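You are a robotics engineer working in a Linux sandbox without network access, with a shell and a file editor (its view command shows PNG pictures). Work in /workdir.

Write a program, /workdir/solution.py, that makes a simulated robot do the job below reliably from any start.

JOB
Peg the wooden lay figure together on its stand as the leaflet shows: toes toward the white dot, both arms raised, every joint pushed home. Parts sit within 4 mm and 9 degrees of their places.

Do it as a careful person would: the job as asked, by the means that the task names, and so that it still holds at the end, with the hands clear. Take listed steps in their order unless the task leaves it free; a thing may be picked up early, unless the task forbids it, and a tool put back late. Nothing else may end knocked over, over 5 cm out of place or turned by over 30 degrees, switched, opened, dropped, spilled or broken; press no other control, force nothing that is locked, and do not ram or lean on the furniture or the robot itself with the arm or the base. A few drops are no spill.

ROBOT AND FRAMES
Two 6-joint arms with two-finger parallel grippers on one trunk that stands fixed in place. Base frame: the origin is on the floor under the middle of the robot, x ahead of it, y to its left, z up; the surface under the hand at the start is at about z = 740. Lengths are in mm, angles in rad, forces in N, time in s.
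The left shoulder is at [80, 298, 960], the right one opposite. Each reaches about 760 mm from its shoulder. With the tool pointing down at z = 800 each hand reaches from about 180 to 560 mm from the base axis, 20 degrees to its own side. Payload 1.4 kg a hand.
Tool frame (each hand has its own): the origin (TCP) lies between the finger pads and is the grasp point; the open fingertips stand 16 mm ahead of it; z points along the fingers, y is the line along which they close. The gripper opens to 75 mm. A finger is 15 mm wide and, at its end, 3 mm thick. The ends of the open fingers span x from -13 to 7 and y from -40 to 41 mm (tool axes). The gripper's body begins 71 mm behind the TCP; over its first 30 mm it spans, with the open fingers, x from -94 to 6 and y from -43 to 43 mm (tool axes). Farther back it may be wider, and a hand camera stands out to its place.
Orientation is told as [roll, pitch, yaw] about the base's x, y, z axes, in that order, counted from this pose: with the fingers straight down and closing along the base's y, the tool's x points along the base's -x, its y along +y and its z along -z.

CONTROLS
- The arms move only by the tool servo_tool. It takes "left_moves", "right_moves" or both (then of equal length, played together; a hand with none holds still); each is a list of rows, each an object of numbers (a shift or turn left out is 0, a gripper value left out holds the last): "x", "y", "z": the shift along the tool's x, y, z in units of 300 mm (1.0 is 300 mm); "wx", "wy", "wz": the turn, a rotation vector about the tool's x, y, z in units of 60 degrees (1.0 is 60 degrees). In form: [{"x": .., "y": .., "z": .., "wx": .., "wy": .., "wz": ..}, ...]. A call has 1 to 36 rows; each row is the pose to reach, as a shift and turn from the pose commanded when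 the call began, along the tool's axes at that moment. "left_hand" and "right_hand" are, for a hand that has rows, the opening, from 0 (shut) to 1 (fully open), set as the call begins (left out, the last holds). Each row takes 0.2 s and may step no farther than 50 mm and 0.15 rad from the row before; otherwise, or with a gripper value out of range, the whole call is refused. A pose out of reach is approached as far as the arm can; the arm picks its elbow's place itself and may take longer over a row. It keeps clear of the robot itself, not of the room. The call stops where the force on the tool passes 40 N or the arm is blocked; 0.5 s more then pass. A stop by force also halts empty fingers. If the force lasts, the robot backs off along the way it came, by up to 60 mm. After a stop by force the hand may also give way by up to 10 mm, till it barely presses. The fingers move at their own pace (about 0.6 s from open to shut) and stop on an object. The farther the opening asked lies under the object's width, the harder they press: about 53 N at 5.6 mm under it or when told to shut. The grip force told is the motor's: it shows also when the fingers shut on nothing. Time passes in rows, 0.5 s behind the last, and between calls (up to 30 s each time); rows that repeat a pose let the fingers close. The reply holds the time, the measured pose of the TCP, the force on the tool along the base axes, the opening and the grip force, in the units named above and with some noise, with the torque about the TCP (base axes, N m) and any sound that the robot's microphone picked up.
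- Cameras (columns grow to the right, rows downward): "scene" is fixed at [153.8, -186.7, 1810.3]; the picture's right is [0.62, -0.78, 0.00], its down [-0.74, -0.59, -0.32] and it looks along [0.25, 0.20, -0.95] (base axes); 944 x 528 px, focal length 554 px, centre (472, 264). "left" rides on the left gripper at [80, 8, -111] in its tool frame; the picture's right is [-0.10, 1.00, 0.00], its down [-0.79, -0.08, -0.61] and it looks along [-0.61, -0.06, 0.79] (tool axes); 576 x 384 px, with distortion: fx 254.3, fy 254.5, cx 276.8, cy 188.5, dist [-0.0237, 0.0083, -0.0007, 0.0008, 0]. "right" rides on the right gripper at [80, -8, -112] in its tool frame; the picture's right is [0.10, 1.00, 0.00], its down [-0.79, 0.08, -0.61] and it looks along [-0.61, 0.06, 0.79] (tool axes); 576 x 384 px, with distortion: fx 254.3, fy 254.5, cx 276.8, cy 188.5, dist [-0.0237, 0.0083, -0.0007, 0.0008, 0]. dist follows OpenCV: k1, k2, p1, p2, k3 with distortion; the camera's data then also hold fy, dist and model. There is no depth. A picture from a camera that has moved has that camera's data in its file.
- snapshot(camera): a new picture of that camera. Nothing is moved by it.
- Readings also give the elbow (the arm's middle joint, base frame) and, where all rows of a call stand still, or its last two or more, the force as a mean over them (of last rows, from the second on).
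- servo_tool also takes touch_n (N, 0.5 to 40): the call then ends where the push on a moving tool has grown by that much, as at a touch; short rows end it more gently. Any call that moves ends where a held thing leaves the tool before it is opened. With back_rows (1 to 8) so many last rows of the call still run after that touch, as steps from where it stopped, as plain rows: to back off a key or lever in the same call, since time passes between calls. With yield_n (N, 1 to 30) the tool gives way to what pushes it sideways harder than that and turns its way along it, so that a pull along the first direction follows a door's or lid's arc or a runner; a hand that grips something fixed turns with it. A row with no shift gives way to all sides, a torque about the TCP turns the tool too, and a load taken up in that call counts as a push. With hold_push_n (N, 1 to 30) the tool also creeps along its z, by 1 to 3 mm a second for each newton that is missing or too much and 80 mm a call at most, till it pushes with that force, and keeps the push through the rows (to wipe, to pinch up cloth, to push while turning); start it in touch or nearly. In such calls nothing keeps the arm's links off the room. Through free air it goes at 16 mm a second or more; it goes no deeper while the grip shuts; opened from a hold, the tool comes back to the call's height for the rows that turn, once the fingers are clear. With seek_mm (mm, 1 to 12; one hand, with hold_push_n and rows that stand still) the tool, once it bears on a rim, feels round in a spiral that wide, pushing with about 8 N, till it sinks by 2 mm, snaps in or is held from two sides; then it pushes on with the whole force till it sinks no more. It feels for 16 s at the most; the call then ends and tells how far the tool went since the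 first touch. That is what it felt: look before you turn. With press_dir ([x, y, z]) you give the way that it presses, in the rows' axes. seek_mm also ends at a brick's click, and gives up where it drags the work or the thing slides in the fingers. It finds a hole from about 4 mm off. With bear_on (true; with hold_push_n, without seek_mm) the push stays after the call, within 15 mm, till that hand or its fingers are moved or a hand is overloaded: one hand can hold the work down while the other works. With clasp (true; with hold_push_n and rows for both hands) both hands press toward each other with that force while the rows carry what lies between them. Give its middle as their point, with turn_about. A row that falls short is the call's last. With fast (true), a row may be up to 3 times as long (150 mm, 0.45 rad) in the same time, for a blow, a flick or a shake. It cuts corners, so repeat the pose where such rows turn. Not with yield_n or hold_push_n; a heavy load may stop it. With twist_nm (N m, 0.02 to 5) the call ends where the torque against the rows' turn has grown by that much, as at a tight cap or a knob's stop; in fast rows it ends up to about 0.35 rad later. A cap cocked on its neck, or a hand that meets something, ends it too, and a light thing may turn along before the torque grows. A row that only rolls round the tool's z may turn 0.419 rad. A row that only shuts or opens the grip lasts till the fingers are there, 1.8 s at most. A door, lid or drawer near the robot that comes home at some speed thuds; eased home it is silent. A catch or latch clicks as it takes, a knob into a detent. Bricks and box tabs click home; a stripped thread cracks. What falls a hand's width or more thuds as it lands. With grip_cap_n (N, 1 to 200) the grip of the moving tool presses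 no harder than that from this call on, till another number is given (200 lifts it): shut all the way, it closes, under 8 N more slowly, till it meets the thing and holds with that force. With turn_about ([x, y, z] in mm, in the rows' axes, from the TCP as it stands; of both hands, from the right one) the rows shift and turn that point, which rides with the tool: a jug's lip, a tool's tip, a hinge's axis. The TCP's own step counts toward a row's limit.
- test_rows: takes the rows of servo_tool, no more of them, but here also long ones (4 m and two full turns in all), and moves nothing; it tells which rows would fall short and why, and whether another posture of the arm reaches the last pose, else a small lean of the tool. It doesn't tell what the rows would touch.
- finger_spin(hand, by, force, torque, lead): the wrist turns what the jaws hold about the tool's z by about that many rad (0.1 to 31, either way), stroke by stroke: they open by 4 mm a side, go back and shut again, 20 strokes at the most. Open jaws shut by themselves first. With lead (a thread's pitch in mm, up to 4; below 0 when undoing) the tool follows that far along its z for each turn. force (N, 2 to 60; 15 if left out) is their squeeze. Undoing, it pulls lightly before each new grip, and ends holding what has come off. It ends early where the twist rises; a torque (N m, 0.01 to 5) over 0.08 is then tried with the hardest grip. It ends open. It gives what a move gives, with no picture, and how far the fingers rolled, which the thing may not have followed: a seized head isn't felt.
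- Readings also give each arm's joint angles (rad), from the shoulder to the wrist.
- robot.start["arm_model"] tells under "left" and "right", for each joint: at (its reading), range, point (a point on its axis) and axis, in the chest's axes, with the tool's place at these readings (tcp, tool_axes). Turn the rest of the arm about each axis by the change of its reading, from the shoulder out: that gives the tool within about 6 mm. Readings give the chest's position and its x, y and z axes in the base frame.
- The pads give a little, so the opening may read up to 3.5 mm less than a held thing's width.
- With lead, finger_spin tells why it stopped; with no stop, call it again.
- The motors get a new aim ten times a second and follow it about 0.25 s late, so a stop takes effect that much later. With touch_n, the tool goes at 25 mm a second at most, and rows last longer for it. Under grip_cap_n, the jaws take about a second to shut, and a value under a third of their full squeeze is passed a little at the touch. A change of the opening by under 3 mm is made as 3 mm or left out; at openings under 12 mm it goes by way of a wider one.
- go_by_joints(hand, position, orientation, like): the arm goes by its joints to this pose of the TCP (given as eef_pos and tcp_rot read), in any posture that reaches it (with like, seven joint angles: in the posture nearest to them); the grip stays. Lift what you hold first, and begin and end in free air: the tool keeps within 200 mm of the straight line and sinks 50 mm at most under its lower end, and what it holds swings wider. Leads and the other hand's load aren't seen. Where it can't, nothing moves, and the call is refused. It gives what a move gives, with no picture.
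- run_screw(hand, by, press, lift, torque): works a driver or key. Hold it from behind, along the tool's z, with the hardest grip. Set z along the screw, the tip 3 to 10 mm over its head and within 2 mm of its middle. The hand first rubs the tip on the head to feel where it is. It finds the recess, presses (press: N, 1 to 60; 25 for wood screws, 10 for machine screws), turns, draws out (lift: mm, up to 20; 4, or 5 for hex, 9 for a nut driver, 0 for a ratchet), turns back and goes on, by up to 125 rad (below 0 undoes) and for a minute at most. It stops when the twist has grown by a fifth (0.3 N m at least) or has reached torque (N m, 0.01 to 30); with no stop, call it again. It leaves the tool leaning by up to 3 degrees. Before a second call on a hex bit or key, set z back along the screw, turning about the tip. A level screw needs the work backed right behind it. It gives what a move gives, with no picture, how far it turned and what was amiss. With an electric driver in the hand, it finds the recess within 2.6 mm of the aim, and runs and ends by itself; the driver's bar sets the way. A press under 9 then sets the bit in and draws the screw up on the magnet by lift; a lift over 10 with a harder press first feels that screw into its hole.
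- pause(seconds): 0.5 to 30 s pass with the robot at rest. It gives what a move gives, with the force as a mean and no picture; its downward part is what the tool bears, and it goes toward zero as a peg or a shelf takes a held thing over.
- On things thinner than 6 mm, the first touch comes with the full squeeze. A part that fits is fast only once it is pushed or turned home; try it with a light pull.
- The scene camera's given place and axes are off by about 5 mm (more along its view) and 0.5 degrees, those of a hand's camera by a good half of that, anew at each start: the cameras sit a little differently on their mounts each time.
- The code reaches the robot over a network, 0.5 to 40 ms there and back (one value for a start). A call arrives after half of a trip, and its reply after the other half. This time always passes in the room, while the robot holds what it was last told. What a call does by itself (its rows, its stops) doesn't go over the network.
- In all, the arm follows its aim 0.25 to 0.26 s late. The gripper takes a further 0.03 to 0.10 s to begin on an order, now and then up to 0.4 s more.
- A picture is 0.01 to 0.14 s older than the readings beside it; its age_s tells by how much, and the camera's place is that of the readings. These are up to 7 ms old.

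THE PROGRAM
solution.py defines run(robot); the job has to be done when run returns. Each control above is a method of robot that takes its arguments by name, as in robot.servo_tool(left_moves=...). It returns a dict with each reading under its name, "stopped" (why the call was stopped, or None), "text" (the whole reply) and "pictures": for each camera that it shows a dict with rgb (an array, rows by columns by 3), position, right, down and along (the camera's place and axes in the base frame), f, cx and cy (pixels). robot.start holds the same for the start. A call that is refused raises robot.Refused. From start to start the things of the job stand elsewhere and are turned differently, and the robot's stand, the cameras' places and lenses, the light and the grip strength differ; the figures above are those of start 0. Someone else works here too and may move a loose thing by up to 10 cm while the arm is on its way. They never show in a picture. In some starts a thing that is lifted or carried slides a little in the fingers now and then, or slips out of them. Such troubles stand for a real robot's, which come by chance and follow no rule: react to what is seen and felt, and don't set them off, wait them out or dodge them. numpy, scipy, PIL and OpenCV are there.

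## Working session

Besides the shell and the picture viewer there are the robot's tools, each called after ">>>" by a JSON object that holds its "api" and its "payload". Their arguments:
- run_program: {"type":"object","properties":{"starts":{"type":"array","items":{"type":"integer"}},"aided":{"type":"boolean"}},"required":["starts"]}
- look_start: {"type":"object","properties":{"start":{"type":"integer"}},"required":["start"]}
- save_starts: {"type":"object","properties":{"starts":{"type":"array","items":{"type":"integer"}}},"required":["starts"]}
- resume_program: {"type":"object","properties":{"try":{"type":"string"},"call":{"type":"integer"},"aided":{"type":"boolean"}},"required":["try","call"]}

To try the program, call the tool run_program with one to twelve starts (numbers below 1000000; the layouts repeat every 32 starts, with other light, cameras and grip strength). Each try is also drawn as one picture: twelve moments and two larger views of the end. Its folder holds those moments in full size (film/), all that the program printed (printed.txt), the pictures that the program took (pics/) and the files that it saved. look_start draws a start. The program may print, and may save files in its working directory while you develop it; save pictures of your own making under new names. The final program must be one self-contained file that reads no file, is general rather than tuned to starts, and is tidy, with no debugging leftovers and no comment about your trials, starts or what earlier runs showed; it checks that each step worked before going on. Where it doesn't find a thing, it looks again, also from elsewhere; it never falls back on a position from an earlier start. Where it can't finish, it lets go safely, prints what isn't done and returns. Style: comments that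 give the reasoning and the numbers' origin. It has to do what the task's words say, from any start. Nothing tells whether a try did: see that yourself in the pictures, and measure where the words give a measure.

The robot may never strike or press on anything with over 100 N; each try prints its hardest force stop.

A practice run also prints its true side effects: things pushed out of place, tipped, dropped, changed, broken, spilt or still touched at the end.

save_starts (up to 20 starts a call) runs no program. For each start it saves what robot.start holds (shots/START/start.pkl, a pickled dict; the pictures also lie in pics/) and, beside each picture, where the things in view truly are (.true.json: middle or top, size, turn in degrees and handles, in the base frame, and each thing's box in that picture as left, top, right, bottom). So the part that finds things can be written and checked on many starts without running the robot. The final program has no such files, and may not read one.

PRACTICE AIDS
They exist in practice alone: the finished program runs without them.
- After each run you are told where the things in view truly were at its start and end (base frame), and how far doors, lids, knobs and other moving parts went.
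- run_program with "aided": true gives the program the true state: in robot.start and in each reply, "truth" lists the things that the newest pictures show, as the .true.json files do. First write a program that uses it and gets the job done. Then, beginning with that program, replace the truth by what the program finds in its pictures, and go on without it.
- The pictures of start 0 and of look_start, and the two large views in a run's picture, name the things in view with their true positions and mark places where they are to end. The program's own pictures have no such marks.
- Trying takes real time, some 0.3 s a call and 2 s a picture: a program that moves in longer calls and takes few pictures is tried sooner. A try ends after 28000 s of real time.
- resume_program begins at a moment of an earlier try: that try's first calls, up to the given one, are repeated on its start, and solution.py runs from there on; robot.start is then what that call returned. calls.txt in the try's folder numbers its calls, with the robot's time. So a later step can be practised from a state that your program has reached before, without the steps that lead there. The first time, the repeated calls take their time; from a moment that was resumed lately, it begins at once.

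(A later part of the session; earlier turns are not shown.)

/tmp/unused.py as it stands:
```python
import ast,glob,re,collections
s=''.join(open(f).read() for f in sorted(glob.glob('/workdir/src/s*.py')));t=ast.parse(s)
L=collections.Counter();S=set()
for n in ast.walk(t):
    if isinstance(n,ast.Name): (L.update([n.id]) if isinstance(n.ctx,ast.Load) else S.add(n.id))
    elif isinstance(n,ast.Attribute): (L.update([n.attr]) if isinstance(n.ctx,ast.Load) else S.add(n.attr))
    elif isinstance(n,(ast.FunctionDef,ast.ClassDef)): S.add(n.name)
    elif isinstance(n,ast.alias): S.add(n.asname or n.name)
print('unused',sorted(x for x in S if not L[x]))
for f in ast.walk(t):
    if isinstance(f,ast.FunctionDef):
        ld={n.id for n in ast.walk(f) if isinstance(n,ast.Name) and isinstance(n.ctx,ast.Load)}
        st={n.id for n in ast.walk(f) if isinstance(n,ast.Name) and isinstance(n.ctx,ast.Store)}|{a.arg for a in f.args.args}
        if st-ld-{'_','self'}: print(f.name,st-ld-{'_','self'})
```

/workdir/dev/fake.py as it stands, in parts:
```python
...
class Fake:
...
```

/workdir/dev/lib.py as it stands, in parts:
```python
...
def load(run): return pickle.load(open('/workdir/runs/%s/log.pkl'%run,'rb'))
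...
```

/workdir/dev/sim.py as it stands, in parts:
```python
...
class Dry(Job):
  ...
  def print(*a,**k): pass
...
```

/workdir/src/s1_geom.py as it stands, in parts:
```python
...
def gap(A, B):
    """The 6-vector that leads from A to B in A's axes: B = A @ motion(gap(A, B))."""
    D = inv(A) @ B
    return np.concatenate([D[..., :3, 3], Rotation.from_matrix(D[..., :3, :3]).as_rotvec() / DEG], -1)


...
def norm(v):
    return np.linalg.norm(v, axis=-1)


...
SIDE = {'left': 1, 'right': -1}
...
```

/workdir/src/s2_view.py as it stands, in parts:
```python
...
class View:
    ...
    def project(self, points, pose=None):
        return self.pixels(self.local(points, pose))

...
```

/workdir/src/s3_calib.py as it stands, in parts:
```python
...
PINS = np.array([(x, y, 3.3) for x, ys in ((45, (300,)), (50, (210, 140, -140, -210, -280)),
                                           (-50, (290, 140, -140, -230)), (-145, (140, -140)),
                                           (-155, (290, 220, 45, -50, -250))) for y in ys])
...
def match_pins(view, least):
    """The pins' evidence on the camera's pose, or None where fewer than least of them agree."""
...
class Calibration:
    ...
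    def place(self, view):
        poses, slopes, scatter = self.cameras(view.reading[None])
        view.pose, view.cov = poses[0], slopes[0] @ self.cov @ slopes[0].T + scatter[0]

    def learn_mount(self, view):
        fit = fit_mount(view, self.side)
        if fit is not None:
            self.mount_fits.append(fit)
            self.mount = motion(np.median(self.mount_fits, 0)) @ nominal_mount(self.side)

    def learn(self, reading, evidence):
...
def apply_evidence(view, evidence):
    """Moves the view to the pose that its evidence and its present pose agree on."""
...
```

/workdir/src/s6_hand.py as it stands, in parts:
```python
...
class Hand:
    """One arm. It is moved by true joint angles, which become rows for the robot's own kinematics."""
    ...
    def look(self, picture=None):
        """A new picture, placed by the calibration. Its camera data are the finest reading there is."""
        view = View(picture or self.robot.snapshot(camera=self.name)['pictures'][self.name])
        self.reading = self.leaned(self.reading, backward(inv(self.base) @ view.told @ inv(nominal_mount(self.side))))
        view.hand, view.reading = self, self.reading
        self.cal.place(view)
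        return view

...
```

View /workdir/v/a.png

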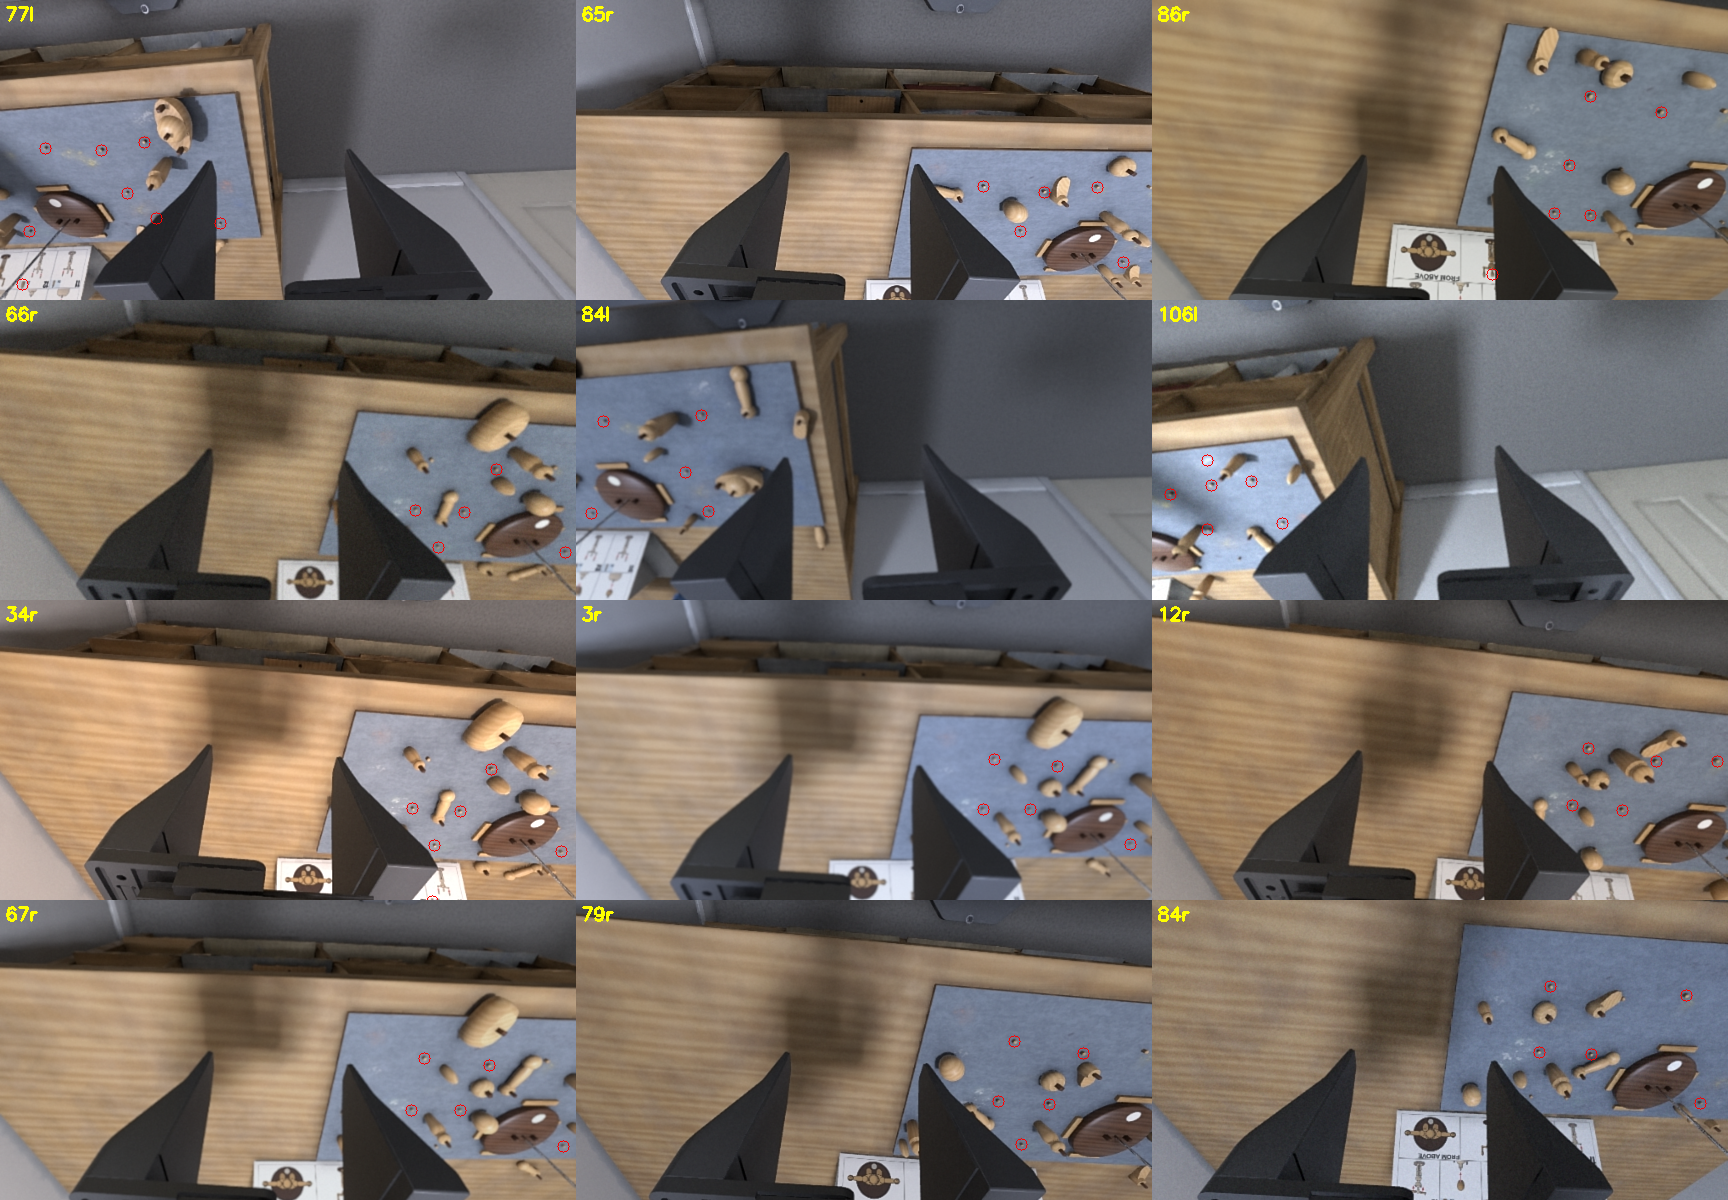

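```bash
cd /workdir; cat > dev/t28.py <<'EOF'
exec(open("/workdir/dev/cams.py").read().split("if __name__")[0])
new=pin_blobs
G={};exec(open('/workdir/dev/src_old8/s3_calib.py').read(),dict(globals()),G);old=G['pin_blobs']
for run in ('035_start22','035_start25','035_start26','033_start21','032_start46','032_start34'):
  F=Fake(run);out={}
  for lab,f in (('old',old),('new',new)):
    pin_blobs=f;T=[];H={n:Hand(F,n) for n in SIDE};P=[];t0=time.time()
    for key in [k for k in F.order if k[1]!='scene'][:90]:
        d=json.load(open(F.P[key][:-4]+'.json'));d['rgb']=cv2.imread(F.P[key])[...,::-1].copy();h=H[key[1]];v=h.look(d);c=h.cal
        if len(c.mount_fits)<3: c.learn_mount(v);c.place(v)
        b=f(v);e=match_pins(v,6 if len(c.evidence)<2 else 4)
        if not e: T.append((len(b),0,np.nan,np.nan));P.append(None);continue
        p0=v.pose;c.learn(v.reading,e);c.place(v);apply_evidence(v,e);dd=cKDTree(v.project(PINS)).query(b)[0];n=(dd<1.2).sum()
        T.append((len(b),n,np.sqrt((dd[dd<1.2]**2).mean()),norm(gap(p0,v.pose)[:3]) if len(c.evidence)>8 else np.nan));P.append(v.pose)
    X=np.array(T);out[lab]=P;print(run,lab,'blobs %.1f max %d'%(X[:,0].mean(),X[:,0].max()),'matched %d'%(X[:,1]>0).sum(),'pins %.1f'%X[X[:,1]>0,1].mean(),'rms %.3f'%np.nanmean(X[:,2]),'innov',np.nanpercentile(X[:,3],[50,90,100]),'%.1fs'%(time.time()-t0))
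  D=np.array([norm(gap(a,b)[:3]) for a,b in zip(out['old'],out['new']) if a is not None and b is not None]);print('   diff',np.percentile(D,[50,90,100]))
EOF
cd dev; python3 t28.py
```

```text
035_start22 old blobs 5.3 max 14 matched 59 pins 6.0 rms 0.171 innov [0.48 1.1  1.42] 7.6s
035_start22 new blobs 7.0 max 18 matched 66 pins 6.3 rms 0.201 innov [0.51 1.18 2.38] 9.0s
   diff [0.08 0.25 0.64]
035_start25 old blobs 3.6 max 11 matched 33 pins 6.0 rms 0.179 innov [0.65 1.55 1.86] 6.8s
035_start25 new blobs 5.2 max 15 matched 48 pins 5.9 rms 0.187 innov [0.62 1.64 2.09] 7.9s
   diff [0.2  0.5  0.82]
035_start26 old blobs 4.5 max 13 matched 41 pins 6.2 rms 0.153 innov [0.73 1.5  2.51] 6.6s
035_start26 new blobs 6.2 max 16 matched 52 pins 6.2 rms 0.167 innov [0.73 1.51 2.53] 7.9s
   diff [0.09 0.45 0.59]
033_start21 old blobs 3.7 max 9 matched 34 pins 5.2 rms 0.165 innov [1.29 2.06 2.54] 6.7s
033_start21 new blobs 5.8 max 16 matched 45 pins 6.0 rms 0.199 innov [1.26 2.01 2.34] 7.7s
   diff [0.24 0.67 1.12]
032_start46 old blobs 3.6 max 12 matched 28 pins 5.9 rms 0.173 innov [0.64 1.64 2.17] 5.9s
032_start46 new blobs 4.9 max 16 matched 34 pins 6.2 rms 0.197 innov [0.7  1.51 1.8 ] 6.6s
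   diff [0.15 0.68 0.83]
032_start34 old blobs 5.3 max 14 matched 58 pins 6.1 rms 0.138 innov [0.69 1.26 1.82] 7.5s
032_start34 new blobs 6.7 max 17 matched 58 pins 6.6 rms 0.145 innov [0.73 1.29 1.88] 7.7s
   diff [0.06 0.26 0.67]
```

```bash
cd /workdir; python3 dev/sum.py -q 035 | cut -c1-220; python3 dev/seats.py 35 | cut -c1-150; python3 dev/thr.py 35 | grep -v "^   [uv]"
```

```text
== 035_start22
STOCK 22 views; wanted 17 lost [] found 17 pelv(-238 177 t23 s0.69) call 50 t 82
96 footL p60 w6 =4.6 [-0 0.4 -0.2 -0.4 -0.3 -5.5] 0.78 S1: -1.1,-1.6,14 -1.7,-1.2,14 0.9,-2.5,15 -0.3,-1.9,14 -1.1,-1.8,14 0.4,-0.4,6 0.5,0.3,1 | 0.2,0.0,-1.3
262 pelviL p45 w36 =35.2 [-0.1 -0.6 0.6 -0.5 0.1 0.1] 0.62 S6: -1.6,-0.8,22 -0.8,-2.2,21 -0.7,-1.9,21 -1.2,-1.5,24 -2.5,-0.3,22 0.2,-2.1,22 -1.2,-1.1,22 -0.4,-2.0,17 -0.1,-1.8,17 -0.6,0.6,12 -0.0,-0.0,-1 | -0.3,0.4,-0.3
313 waistL p45 w6 not taken [0.7 -0.2 -0.2 -0 -0.2 1.7] 0.11 71
STOCK 4 views; wanted ['waist ball'] lost [] found 1 wais(-155 -299 t1 s0.87) call 326 t 465
326 waistL p38 w6 =4.6 [0.4 0.3 -0.2 -1.2 0.2 -0] 0.92 S7: 1.0,-1.5,15 -0.8,0.8,18 -1.4,-1.7,15 -1.3,-0.6,16 0.4,-0.5,18 -1.1,-1.7,12 0.1,-0.2,14 0.4,-0.0,6 0.5,0.0,1 | 0.5,0.0,0.3
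411 neckL p45 w16 not taken [0 0 0 0 0 0] 0.00 0
STOCK 4 views; wanted ['neck'] lost [] found 1 neck(-182 314 t0 s0.77) call 423 t 594
423 neckL p38 w16 =15.2 [-0.2 0.7 0.4 1.1 0.9 -0.1] 0.88 S9: -0.5,-1.5,13 -0.2,-0.8,16 1.0,-1.7,12 -0.2,3.0,17 -0.5,-0.9,17 -0.1,-0.4,17 0.2,-0.3,6 0.2,-0.2,-0 0.5,0.3,1 0.2,0.2,-0 | 0.0,0.2,-0.3
AUDIT call 738 t 1059 unseated [] loose 0 0:[0.5 -0.3 -1.1 -0.4 -0.3 -0.4] s0.00 1:[-0.4 -0.8 -1 -0.1 0.4 -0] s0.00
END 17 call 739 t 1066 cpu 186 MB 488
== 035_start23
STOCK 22 views; wanted 17 lost [] found 17 arm(127 112 t11 s0.91) call 50 t 92
50 footR p52 w6 =4.6 [0.5 0.2 1.3 0.6 -2.6 -1.7] 0.85 S0: 0.1,-0.7,14 2.7,-0.3,14 1.8,-0.6,13 0.3,-1.0,15 1.6,0.5,16 0.1,-0.1,6 0.1,0.2,-0 | 0.2,-0.1,-1.2
134 shinR p60 w21 =19.7 [-1 0.5 -0 1.6 1 -0] 0.88 S2: -1.1,-1.8,17 0.8,-0.4,16 0.2,-0.8,10 -0.2,-1.6,17 -0.2,-0.6,17 0.2,0.2,8 0.4,-0.2,1 | 0.0,-0.2,0.4
202 thighR p45 w26 =24.4 [-0.7 0.7 1.6 0.6 1.1 0.2] 0.90 S4: 0.6,-0.9,18 -0.1,-1.4,18 0.3,-1.1,16 1.1,-0.5,16 0.2,-0.1,17 -1.8,4.4,13 1.1,-1.3,14 1.2,-1.5,16 0.6,-0.5,16 0.4,-0.3,8 0.0,-0.4,0 | 0.0,-0.3,0.5
257 thighL p45 w26 =24.1 [1.2 -0.3 2.2 -2.6 0.3 0.2] 0.93 S5: 1.4,-1.6,17 -1.4,1.5,16 -0.4,0.5,16 -0.3,-0.1,7 -0.5,0.3,0 -0.1,-0.1,1 | -0.2,0.0,0.6
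503 armR p45 w6 =4.3 [0.3 0.1 0.5 1.7 0.7 2.3] 0.95 S11: 0.7,-0.9,17 0.6,0.6,9 -0.1,-0.6,-1 | 1.0,1.1,3.3
TROUBLE the arm does not show in its place call 528 t 740 [-66 32 315] [-29 -89 354]
AUDIT call 548 t 788 unseated [11] loose 5 0:[0.2 -0.2 -1.3 -0 0.3 0.7] s0.00 1:[0.1 -0.6 -1.4 -1.1 -0.3 -0.1] s0.00 2:[-0.2 0.2 0.4 0.3 -0.2 -0] s0.00 3:[0.1 -0.2 0.4 0.1 -0.1 -0] s0.00 4:[0.2 -0.1 0.3 -0 0.3 0] s0.00 5
548 armR p45 w18 =16.2 [-0.2 -0.9 1.7 0.2 0.5 1.6] 0.92 S11: 1.3,-0.2,17 2nd 1.4,0.6,17 1.2,-0.6,17 2.8,-0.3,14 -0.9,-2.1,17 2nd -0.8,-2.3,17 0.8,-0.5,18 0.0,-0.7,8 -0.4,-1.0,0 | -0.3,-0.4,1.1
650 handR p52 w14 =13.3 [0.1 -0 -0.9 0.5 0.8 -1.1] 0.89 S16: 1.4,0.9,15 0.1,1.1,16 -0.1,0.4,17 -0.3,-0.1,7 -0.5,-0.3,0 -0.3,1.2,-0 | 0.2,0.1,0.4
AUDIT call 728 t 1034 unseated [] loose 0 0:[0.3 0.1 -1.3 -0 0.4 0.8] s0.64 1:[-0.1 -0.3 -1.4 -1.2 -0.3 -0.1] s0.55
END 17 call 729 t 1040 cpu 160 MB 477
== 035_start24
STOCK 22 views; wanted 17 lost [] found 17 foot(-18 390 t30 s0.91) call 56 t 108
82 footL p68 w6 not taken [0.9 -0 -1.1 -6.1 1.6 -0.4] 0.48 66
STOCK 4 views; wanted ['foot'] lost [] found 1 foot(-18 390 t30 s0.94) call 99 t 188
114 footL p60 w6 not taken [-0.5 -0.2 -0.8 -0.9 -0.3 -1.8] 0.36 100
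STOCK 4 views; wanted ['foot'] lost [] found 1 foot(-119 74 t0 s0.91) call 126 t 249
260 thighL p45 w26 =24.5 [-0.6 -1 1.6 0.3 1.5 0] 0.92 S5: 0.9,-1.3,16 -1.0,0.6,18 -1.0,0.8,16 -0.5,0.6,18 -0.6,0.3,8 -0.5,0.3,1 -0.2,0.3,0 | -0.2,0.1,0.1
377 torsoL p60 w40 =38.6 [0.7 1.4 0.8 2.3 -0.1 0.1] 0.78 S8: 0.3,-1.6,16 -1.8,1.0,15 -0.8,0.7,17 -1.3,-0.3,17 -0.9,-0.3,16 -0.3,0.4,9 -0.5,0.3,1 | 0.0,0.1,0.7
423 neckL p45 w16 =15.6 [0.2 -0.7 1.4 1.2 -0.7 -0.1] 0.88 S9: 1.5,-1.6,16 -0.5,0.4,18 -2.0,-0.1,11 1.6,-0.1,15 -1.1,-0.3,17 -1.0,-0.4,16 -0.7,-1.4,16 -1.9,-0.7,16 -0.8,-0.3,17 2nd -1.1,-0.4,18 0.1,-2.4,15 -3.7,1.3,17 0.3
554 armR p52 w22 =20.4 [-0.3 0.4 1 -1.2 0.1 -2.5] 0.92 S11: -0.8,-0.6,16 2nd -0.3,0.2,16 -0.8,1.2,15 0.6,0.1,18 2nd 0.7,1.0,19 -0.5,-0.3,18 1.4,-0.6,20 0.7,0.5,18 -0.5,0.1,8 -0.7,0.5,-0 | -0.4,0.1,0.1
603 armL p52 w21 =18.7 [-0.1 -2.6 -5.1 1.2 -5.3 2.5] 0.74 S12: -0.2,1.7,16 2nd 0.1,1.3,16 2.0,-0.2,18 1.9,-0.2,18 1.5,0.4,17 2.4,0.4,14 -0.2,-0.7,19 2nd 0.9,-1.5,20 1.9,1.7,17 2.1,1.1,16 1.6,0.7,17 0.1,0.7,9 -0.3,0.9,1 |
728 handL p52 w22 =20.9 [0.2 0.6 0.1 0.3 0.2 -0.2] 0.91 S16: 0.8,0.2,15 -0.3,0.5,6 -0.3,-0.0,0 | 0.1,-0.1,0.1
TROUBLE the hand does not show in its place call 755 t 966 [-32 83 404] [-65 -31 350]
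AUDIT call 771 t 1003 unseated [] loose 1 0:[-0 0 -1.3 -0.4 0.9 0.7] s0.55 1:[-0.3 -0.2 -1.1 -0.4 -1.6 -0.6] s0.00 12:[-0.4 0.4 2.3 0.5 1.7 -0.3] s0.96
AUDIT call 819 t 1078 unseated [] loose 0 0:[0.2 0.4 -1.3 -0.5 0.9 1] s0.64 1:[-0.3 0.1 -1.1 -0.4 -1.6 -0.6] s0.00 12:[-0.4 0.4 1.5 0.4 1.7 -0.6] s0.94
END 17 call 821 t 1088 cpu 147 MB 446
== 035_start25
STOCK 23 views; wanted 17 lost [] found 17 arm(30 377 t1 s0.76) fore(58 91 t0 s0.77) call 45 t 52
92 footL p60 w6
TROUBLE the foot has left the left hand call 100 t 147 [-132 199 69] [-10 -56 103]
AUDIT call 109 t 168 unseated [] loose 15
STOCK 4 views; wanted ['foot'] lost [] found 1 foot(-127 179 t1 s0.93) call 119 t 189
149 shinR p60 w19 =17.5 [-0.1 0.5 -0.8 0.5 0.8 -0.1] 0.88 S2: -2.0,-0.9,17 0.9,-0.3,14 3.5,-0.7,12 -0.2,-3.3,13 1.5,0.4,18 0.4,-0.7,16 0.5,0.0,7 0.7,-0.3,1 | -0.0,-0.3,0.1
224 thighL p52 w26 =24.2 [0.3 0.8 1.3 0.6 -0 0.2] 0.87 S5: 0.7,-0.4,17 0.0,-0.4,6 0.2,-0.3,0 0.3,-0.1,0 0.3,-0.1,0 0.3,-0.1,0 | 0.3,-0.1,0.2
291 pelviL p52 w67 =65.6 [0.1 0.1 0.6 3.9 0 -2.3] 0.87 S6: 0.8,-0.9,23 -1.0,0.1,22 -0.1,0.0,23 0.1,3.1,16 -0.2,3.3,16 -0.1,1.1,16 2.6,-7.4,26 -0.5,-0.9,24 0.8,2.9,17 0.8,3.0,17 0.6,-4.9,18 1.2,-2.4,23 2nd 1.0,-4.6,23 0.1
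365 waistR p52 w6 =4.7 [-0.4 2.4 -1.2 2.8 0.6 0] 0.85 S7: -1.1,0.7,17 0.8,-0.5,16 0.4,-0.1,9 1.8,-0.9,16 -0.9,-0.4,17 -0.1,-0.5,4 -0.2,-0.4,0 | 0.1,-0.3,0.3
433 neckR p52 w16 =15.3 [0.3 1.1 0.9 -0.3 0.3 0.1] 0.89 S9: 0.3,-1.1,16 0.8,0.7,20 0.8,-0.8,16 0.4,-0.4,18 0.2,0.1,7 0.1,0.2,0 | 0.2,-0.1,-0.3
472 headR p52 w33 not taken [-2.2 9 5.3 -3.2 -6.7 -0] 0.19 52
STOCK 4 views; wanted ['head'] lost [] found 1 head(23 -166 t87 s0.86) call 491 t 624
553 armL p15 w22 =20.6 [0.9 0.1 -0.9 1.4 -0.4 0.9] 0.87 hand over =18.8 20.8 [-1.5 0.6 1.3 1.1 0.3 0.2] 0.90 S11: -1.0,-1.8,17 2nd -1.1,-1.5,17 0.6,0.3,16 0.4,0.4,4 -0.0,0.5,-1 | -0.5,-0.1,0.1
633 foreaL p52 w14 =12.5 [0.7 -0.1 0.6 -0.2 -0.6 -0.3] 0.92 S14: 0.0,-0.4,17 -0.0,0.3,10 -0.6,2.3,16 0.7,1.2,16 1.4,-1.0,17 -0.4,1.4,16 0.2,0.4,18 -0.3,0.3,10 0.4,1.1,16 2nd 0.3,1.3,16 2.0,0.1,16 -1.0,1.0,17 -0.0,1.0,17 
712 handR p52 w22 =20.6 [-0.1 -0.5 -1.3 2 0.2 1.9] 0.89 S15: 3.4,0.5,17 0.6,-0.4,16 0.3,-0.1,8 0.1,-0.1,0 0.3,0.1,2 0.1,0.0,1 -0.5,-0.2,1 | -0.0,0.0,0.5
749 handL p52 w22 =20.4 [-0 -0.5 0.7 0.4 0.4 -2] 0.88 S16: 1.0,-1.9,17 -0.6,0.3,17 0.6,1.3,17 0.6,0.1,16 -0.3,0.1,7 -0.5,0.0,0 -0.6,-0.2,3 -0.4,-0.0,-0 | 0.5,0.1,0.8
AUDIT call 814 t 984 unseated [] loose 0 0:[-0.1 -0.5 -1.1 -0 0.8 -0.2] s0.00 1:[0.1 -1.1 -1 -0.4 -0.1 -0.5] s0.62 8:[0.7 0.8 1.1 1.2 -0.4 -0.3] s0.79
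END 17 call 815 t 989 cpu 119 MB 403
== 035_start26
STOCK 22 views; wanted 17 lost [] found 17 shin(137 337 t0 s0.79) tors(131 254 t12 s0.87) call 55 t 111
271 waistR p52 w6 not taken [0.1 -0.2 0.1 0.3 -0 1.5] 0.16 74
STOCK 4 views; wanted ['waist ball'] lost [] found 1 wais(-58 -95 t2 s0.86) call 283 t 426
315 torsoL p52 w40 =38.6 [-1.5 0.4 0.2 0.2 -0.3 -0.1] 0.65 S8:
TROUBLE the torso has left the left hand call 326 t 492 [13 127 216] [-212 -417 249]
AUDIT call 340 t 518 unseated [] loose 8
STOCK 4 views; wanted ['torso'] lost [] found 1 tors(85 199 t85 s0.87) call 356 t 554
415 headR p52 w33 =30.8 [-0.9 0.5 0.7 2.9 2.4 0.3] 0.78 S10:
TROUBLE the head has left the right hand call 426 t 646 [-199 364 249] [15 -83 288]
AUDIT call 441 t 677 unseated [] loose 6
STOCK 4 views; wanted ['head'] lost [] found 1 head(34 -137 t88 s0.87) call 456 t 708
456 headR p68 w33 =30.8 [2.4 0.5 1.5 2 -2.5 -0.3] 0.81 S10: -0.7,0.3,16 -0.1,-0.1,13 -1.2,0.2,15 1.8,-0.7,16 -0.4,-1.4,17 0.6,1.3,17 0.0,-0.3,16 -0.1,-0.5,13 -2.3,0.5,15 2nd -1.9,0.4,15 0.7,0.3,17 1.2,0.2,12 -2.8,0.4,16 
TROUBLE the head does not find its peg call 552 t 804 [-22 137 347] [-9 1 348]
AUDIT call 575 t 845 unseated [] loose 7 0:[-0.3 -0.7 -1.4 -0.9 0.5 0] s0.86
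575 headR p52 w33 =31.4 [0.5 -0.2 1 0.1 -3.5 0.2] 0.90 S10: 0.5,0.1,15 0.9,-1.1,12 -2.0,3.0,18 -0.0,-1.1,17 0.8,0.4,18 -0.7,0.3,7 -0.5,0.1,0 | -0.0,-0.1,-0.3
614 armL p52 w22 =20.5 [0.3 -0.3 1.6 -2 0.5 0] 0.84 S12: 1.4,0.6,17 2nd 1.3,-0.3,18 1.1,-4.1,17 0.6,-1.1,14 2nd 0.9,-0.7,14 0.8,-0.0,12 2.4,1.0,15 2nd 2.5,-0.4,16 0.1,0.0,20 0.1,-0.2,8 -0.1,-0.0,-1 | -0.3,-0.4,-0.1
668 armL p52 w6 =4.6 [-0.8 -0.1 0.7 -0.9 -0 -1.2] 0.95 S11: 0.9,-0.2,19 1.0,0.5,13 1.7,0.9,18 -0.1,-0.9,16 0.0,-0.4,16 -0.1,0.5,8 -0.4,1.3,3 -0.4,1.4,-1 -0.2,1.2,-1 -0.1,1.1,-1 | -0.3,0.3,0.7
723 foreaL p52 w14 =12.3 [-0.3 1.1 1.6 0.7 0.7 -0.1] 0.90 S13: -1.1,0.3,15 1.0,-1.2,17 -0.5,-0.3,16 -0.1,-0.6,17 0.4,-0.3,6 0.1,-0.2,0 -0.0,0.0,0 | 0.3,0.0,0.0
785 handR p52 w22 =20.7 [0.2 -0.6 0.7 0.3 -0.6 0.1] 0.85 S15: 1.1,0.9,16 0.1,-0.4,11 0.3,0.1,19 0.4,-0.0,9 -0.6,-0.0,17 2nd -0.8,-0.1,17 0.1,-0.4,16 0.2,-0.4,6 0.2,0.4,1 -0.4,0.4,0 | 0.1,0.0,0.4
853 handL p45 w22 =20.7 [0.2 -0.2 1.3 1.6 -0.4 -0.5] 0.86 S16: 0.6,1.1,17 2.0,0.4,16 0.5,0.8,17 0.7,0.4,7 0.0,0.5,-0 0.1,0.4,0 -0.1,0.5,0 | 0.5,-0.1,0.7
AUDIT call 906 t 1238 unseated [] loose 0 0:[-0.3 -0.2 -1.4 -0.9 0.5 0] s0.00
END 17 call 907 t 1243 cpu 162 MB 447
== 035_start27
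TROUBLE giving up the left camera does not find the board
END 0 call 14 t 14 cpu 1 MB 137
('arm', 6) 3 looks 6.7 miss 0.33 jam 0.00 trouble 1
('arm', 18) 2 looks 7.5 miss 0.00 jam 0.00 trouble 0
('arm', 21) 2 looks 10.0 miss 0.50 jam 0.00 trouble 0
('arm', 22) 4 looks 8.5 miss 0.25 jam 0.00 trouble 0
('foot', 6) 10 looks 5.3 miss 0.00 jam 0.00 trouble 0
('forearm', 14) 10 looks 6.8 miss 0.30 jam 0.00 trouble 0
('hand', 14) 1 looks 7.0 miss 0.00 jam 0.00 trouble 0
('hand', 22) 9 looks 6.7 miss 0.22 jam 0.00 trouble 1
('head', 33) 7 looks 7.3 miss 1.00 jam 0.00 trouble 2
('neck', 16) 5 looks 10.2 miss 0.60 jam 0.00 trouble 0
('pelvis', 36) 3 looks 6.7 miss 0.00 jam 0.00 trouble 0
('pelvis', 67) 2 looks 11.5 miss 1.00 jam 0.00 trouble 0
('shin', 19) 7 looks 5.1 miss 0.14 jam 0.00 trouble 0
('shin', 21) 3 looks 6.0 miss 0.33 jam 0.00 trouble 0
('thigh', 26) 10 looks 6.4 miss 0.00 jam 0.00 trouble 0
('torso', 6) 2 looks 4.5 miss 0.00 jam 0.00 trouble 0
('torso', 40) 4 looks 4.8 miss 0.25 jam 0.00 trouble 1
('waist', 6) 5 looks 6.6 miss 0.20 jam 0.20 trouble 0
035_start25 373 ['waist', 'r', 52, 6, 7.6] 7 8 miss 0 jam 1 
legs 22
   hover mean ok [-0.11 -0.08] miss [-0.77 -0.5 ] contact miss [-1.67 -1.09] sd of change [0.91 1.31]
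waist/torso 13
   hover mean ok [-0.19 -0.1 ] miss [-0.64  0.24] contact miss [-1.26  0.51] sd of change [0.98 0.75]
top 20
   hover mean ok [-0.16 -0.29] miss [-0.23 -0.18] contact miss [-0.72 -0.16] sd of change [0.62 0.63]
rigid 17
   hover mean ok [-1.04 -0.56] miss [-1.07  0.43] contact miss [ 0.52 -0.19] sd of change [1.47 0.97]
arms 39
   hover mean ok [-0.57 -0.47] miss [ 0.12 -0.59] contact miss [0.05 0.39] sd of change [1.19 1.6 ]
```

```bash
cd /workdir && ls runs | tail -8 && cat dev/mk.sh && cat dev/cfg.py && wc -l src/*.py && python3 /tmp/unused.py; awk 'length>120' src/*.py; nproc; free -m
```

```text
033_start21
034_start17
035_start22
035_start23
035_start24
035_start25
035_start26
035_start27
#!/bin/bash
cd /workdir; (echo "import os;os.environ['OMP_NUM_THREADS']='1';os.environ['OPENBLAS_NUM_THREADS']='1'"; cat src/s*.py; for f in "$@"; do cat dev/$f.py; echo; done) > solution.py
mkdir -p /tmp/imp; cd /tmp/imp; python3 -c "exec(compile(open('/workdir/solution.py').read(),'solution.py','exec')); print('import ok')"
    40 src/s0_head.py
   164 src/s1_geom.py
    95 src/s2_view.py
   242 src/s3_calib.py
   199 src/s4_shapes.py
   135 src/s5_fit.py
   268 src/s5s_search.py
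   412 src/s6_hand.py
   373 src/s7_plan.py
   272 src/s8_bench.py
   356 src/s9_job.py
   199 src/s9z_run.py
  2755 total
unused ['_']
2
               total        used        free      shared  buff/cache   available
Mem:            3984         358        3670          13         158        3625
Swap:              0           0           0
```

```bash
cd /workdir && cat src/s9z_run.py
```

```text
# ---------------------------------------------------------------------------------------------
# The job
# ---------------------------------------------------------------------------------------------

class Job(Handling):
    def __init__(self, robot):
        super().__init__(robot)
        # The parts that were weighed for fetching early, and how often each step had to be unblocked.
        self.weighed, self.unblocked = [], collections.Counter()

    def open_steps(self):
        """The steps that the leaflet asks for next: one, or two of a pair."""
        left = [step for step in range(len(STEPS)) if step not in self.seated]
        return [step for step in left if STEPS[step][0] is STEPS[left[0]][0]]

    def parts_for(self, steps):
        return [part for part in self.loose if part.shape is STEPS[steps[0]][0]]

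    def planner(self, part, steps, without=()):
        return Planner([self.space(hand, [part, *without], True) for hand in self.hands], part,
                       [Body(part.shape, self.slot(step)) for step in steps])

    def way_aside(self, part):
        """How to take a part that only has to get to a free spot."""
        planner = self.planner(part, [])
        chain = planner.aside()[1]
        return planner.leg(*chain, True) if chain else planner.easiest()

    def early(self):
        """A part so close behind the stand that the figure would bar the way to it, and its way out."""
        for part in self.loose:
            if part.centre[0] > 0 and norm(part.centre[:2]) < 230 and self.weighed.count(part) < 2:
                last = max(step for step in range(len(STEPS)) if STEPS[step][0] is part.shape)
                figure = [Body(STEPS[step][0], self.slot(step)).balls for step in range(last)]
                spaces = [self.space(hand, [part], True) for hand in self.hands]
                for space in spaces:
                    space.balls = np.concatenate([space.balls] + figure)
                self.weighed.append(part)
                if Planner(spaces, part, []).easiest().cost > 8 and (leg := self.way_aside(part)).hand:
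                    return part, leg, []
                self.weighed.append(part)
        return None

    def choose(self):
        """The part to take next, the first leg of its way, and its step; no step if it is only in the way."""
        steps = self.open_steps()
        parts = self.parts_for(steps)
        # One that rests on the figure without being home comes first.
        seats = np.array([self.slot(step)[:3, 3] for step in steps])
        parts = [part for part in parts if norm(part.pose[:3, 3] - seats).min() < 25] or parts
        planners = [self.planner(part, steps) for part in parts]
        direct = {(planner, k): planner.direct([seat]) for planner in planners for k, seat in enumerate(planner.seats)}

        def burden(option):
            """Of a pair, the other part should still get to the other seat."""
            rest = [cost for (planner, k), (cost, _) in direct.items() if planner is not option[0] and k != option[1]]
            return direct[option][0] + 0.7 * min(rest + [12])

        planner, k = min(direct, key=burden)
        cost, chain = direct[planner, k]
        if cost > 2 * STOPOVER:
            for other in planners:
                found = other.indirect((cost, chain))
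                if found[0] < cost:
                    (cost, chain), planner = found, other
        if chain:
            return planner.part, planner.leg(*chain[:2], True), [steps[planner.seats.index(chain[-1])]]
        return self.unblock(planners, steps)

    def unblock(self, planners, steps):
        """Where no way is found, the part is shifted by any grasp, or else a neighbour that bars all of them."""
        parts = [planner.part for planner in planners]
        self.unblocked[len(self.seated)] += 1
        for part, planner in zip(parts, planners) if self.unblocked[len(self.seated)] < 6 else ():
            if planner.easiest().hand:
                return part, planner.easiest(), steps
            for neighbour in sorted(self.loose, key=lambda body: norm(body.centre - part.centre))[1:4]:
                if self.planner(part, [], [neighbour]).easiest().hand and (leg := self.way_aside(neighbour)).hand:
                    return neighbour, leg, []
        # They may not lie quite as they seemed to, so they are looked for anew.
        self.loose = [part for part in self.loose if part not in parts]
        self.last_seen = [part.centre for part in parts]
        raise NoWay(f'no grasp gets the {parts[0].shape.name} to its place')

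    def bring(self, part, steps):
        """Takes a held part to the seat of one of the steps, or else puts it down. Its way is planned
        anew from how it has come to lie in the fingers."""
        for passes in range(3):
            planner = self.planner(part, steps if passes < 2 else [])
            cost, chain = planner.direct()
            if planner.seats and cost > 2 * STOPOVER:
                cost, chain = planner.indirect((cost, chain))
            chain = chain or planner.aside()[1]
            if chain is None:
                return self.lay_aside(planner.holder)
            leg = planner.leg(*chain[:2], True)
            if leg.relay:
                self.hand_over(leg)
            elif chain[1] in planner.seats:
                return self.seat(leg.hand, steps[planner.seats.index(chain[1])], leg.pose)
            else:
                return self.put_down(leg.hand, leg.pose)

    def review(self):
        """Looks the figure over. A part that a second, closer look also shows out of its place
        counts as loose again, unless another one rests on it."""
        top = max(body.centre[2] for body in self.figure)
        views = [view for z in np.arange(top - 50, 0, -170)
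                 for view in self.inspect(z * UP, 3, (230, 270, 310), (5, 20, 35))]
        fit(self.figure, views, self.loose, keep_views=True)
        for step in sorted(self.seated, reverse=True):
            part = self.seated[step]
            if self.is_home(step) or any(STEPS[above][1] == step or STEPS[above][0] is PELVIS and part.shape is THIGH
                                         for above in self.seated):
                continue
            close = self.inspect(part.centre, 3, (170, 210, 250), (0, 15, 30, 45))
            fit([body for body in self.figure if body is not part], close, self.loose + [part], keep_views=True)
            part.spread = np.array([2, 2, 4, 4, 4, 8.])
            refit(part, close + views, self.figure + self.loose)
            if not self.is_home(step):
                del self.seated[step]
                self.loose += [part] * int(part.support > THERE)
                self.last_seen.append(part.centre)
                self.spilt = True
        self.in_doubt = False

    def advance(self):
        """Does the one thing that is due next."""
        held = [hand.held for hand in self.hands if hand.held]
        if held:
            steps = [step for step in self.open_steps() if STEPS[step][0] is held[0].shape]
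            self.bring(held[0], [] if self.in_doubt else steps)
        elif self.in_doubt:
            self.review()
        elif len(self.missing) > self.unfound or not self.parts_for(self.open_steps()):
            self.search()
        else:
            part, leg, steps = self.early() or self.choose()
            if self.pick(part, leg):
                self.bring(part, steps)

    def recover(self, trouble):
        """Notes what has gone wrong where, and gets the hands out of tight places."""
        for hand in self.hands:
            if hand.held and hand.empty:
                self.last_seen, hand.held, self.spilt = [hand.pose[:3, 3]], None, True
            elif hand.aim is not None and not isinstance(trouble, Slipped):
                hand.failed.append(hand.aim)
            if not isinstance(trouble, (NoWay, NotFound)):
                self.in_doubt |= bool(self.seated) and norm(hand.pose[:2, 3]) < 200
        for hand in self.hands:
            if self.space(hand).clearance(hand.joints[None], hand.width, hand.load)[0] < 8:
                with contextlib.suppress(Trouble):
                    hand.move(shift(z=22) @ hand.pose if hand.held else self.drawn_back(hand, hand.pose, 35), 6, 0.1)
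            if hand.held:
                self.measure_hold(hand)

    def assemble(self):
        """A smooth run takes some 25 rounds and no setback; the limits keep a hopeless one from going on."""
        self.get_bearings()
        setbacks = collections.Counter()
        for _ in range(100):
            if not self.open_steps() and not self.in_doubt:
                return
            try:
                self.advance()
            except Trouble as trouble:
                print(f'Setback: {trouble}.')
                self.recover(trouble)
                setbacks[len(self.seated)] += 3 if isinstance(trouble, NotFound) else 1
                if setbacks[len(self.seated)] > 8:
                    return
            for hand in self.hands:
                hand.aim = None

    def finish(self):
        """Puts down what is still held, takes the hands clear and says how things stand."""
        for hand in self.hands:
            if hand.held:
                with contextlib.suppress(Trouble):
                    self.lay_aside(hand)
        for hand in self.hands:
            with contextlib.suppress(Trouble):
                self.park(hand)
        # A part that the newest pictures hardly show was checked when it was seated.
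        undone = [shape.name for step, (shape, *_) in enumerate(STEPS)
                  if step not in self.seated or self.seated[step].points > 50 and not self.is_home(step)]
        print('Not done, or not seen to be home: ' + ', '.join(undone) + '.' if undone else 'The figure is complete.')


def run(robot):
    job = Job(robot)
    try:
        job.assemble()
    except Trouble as trouble:
        print(f'Giving up: {trouble}.')
    job.finish()
```

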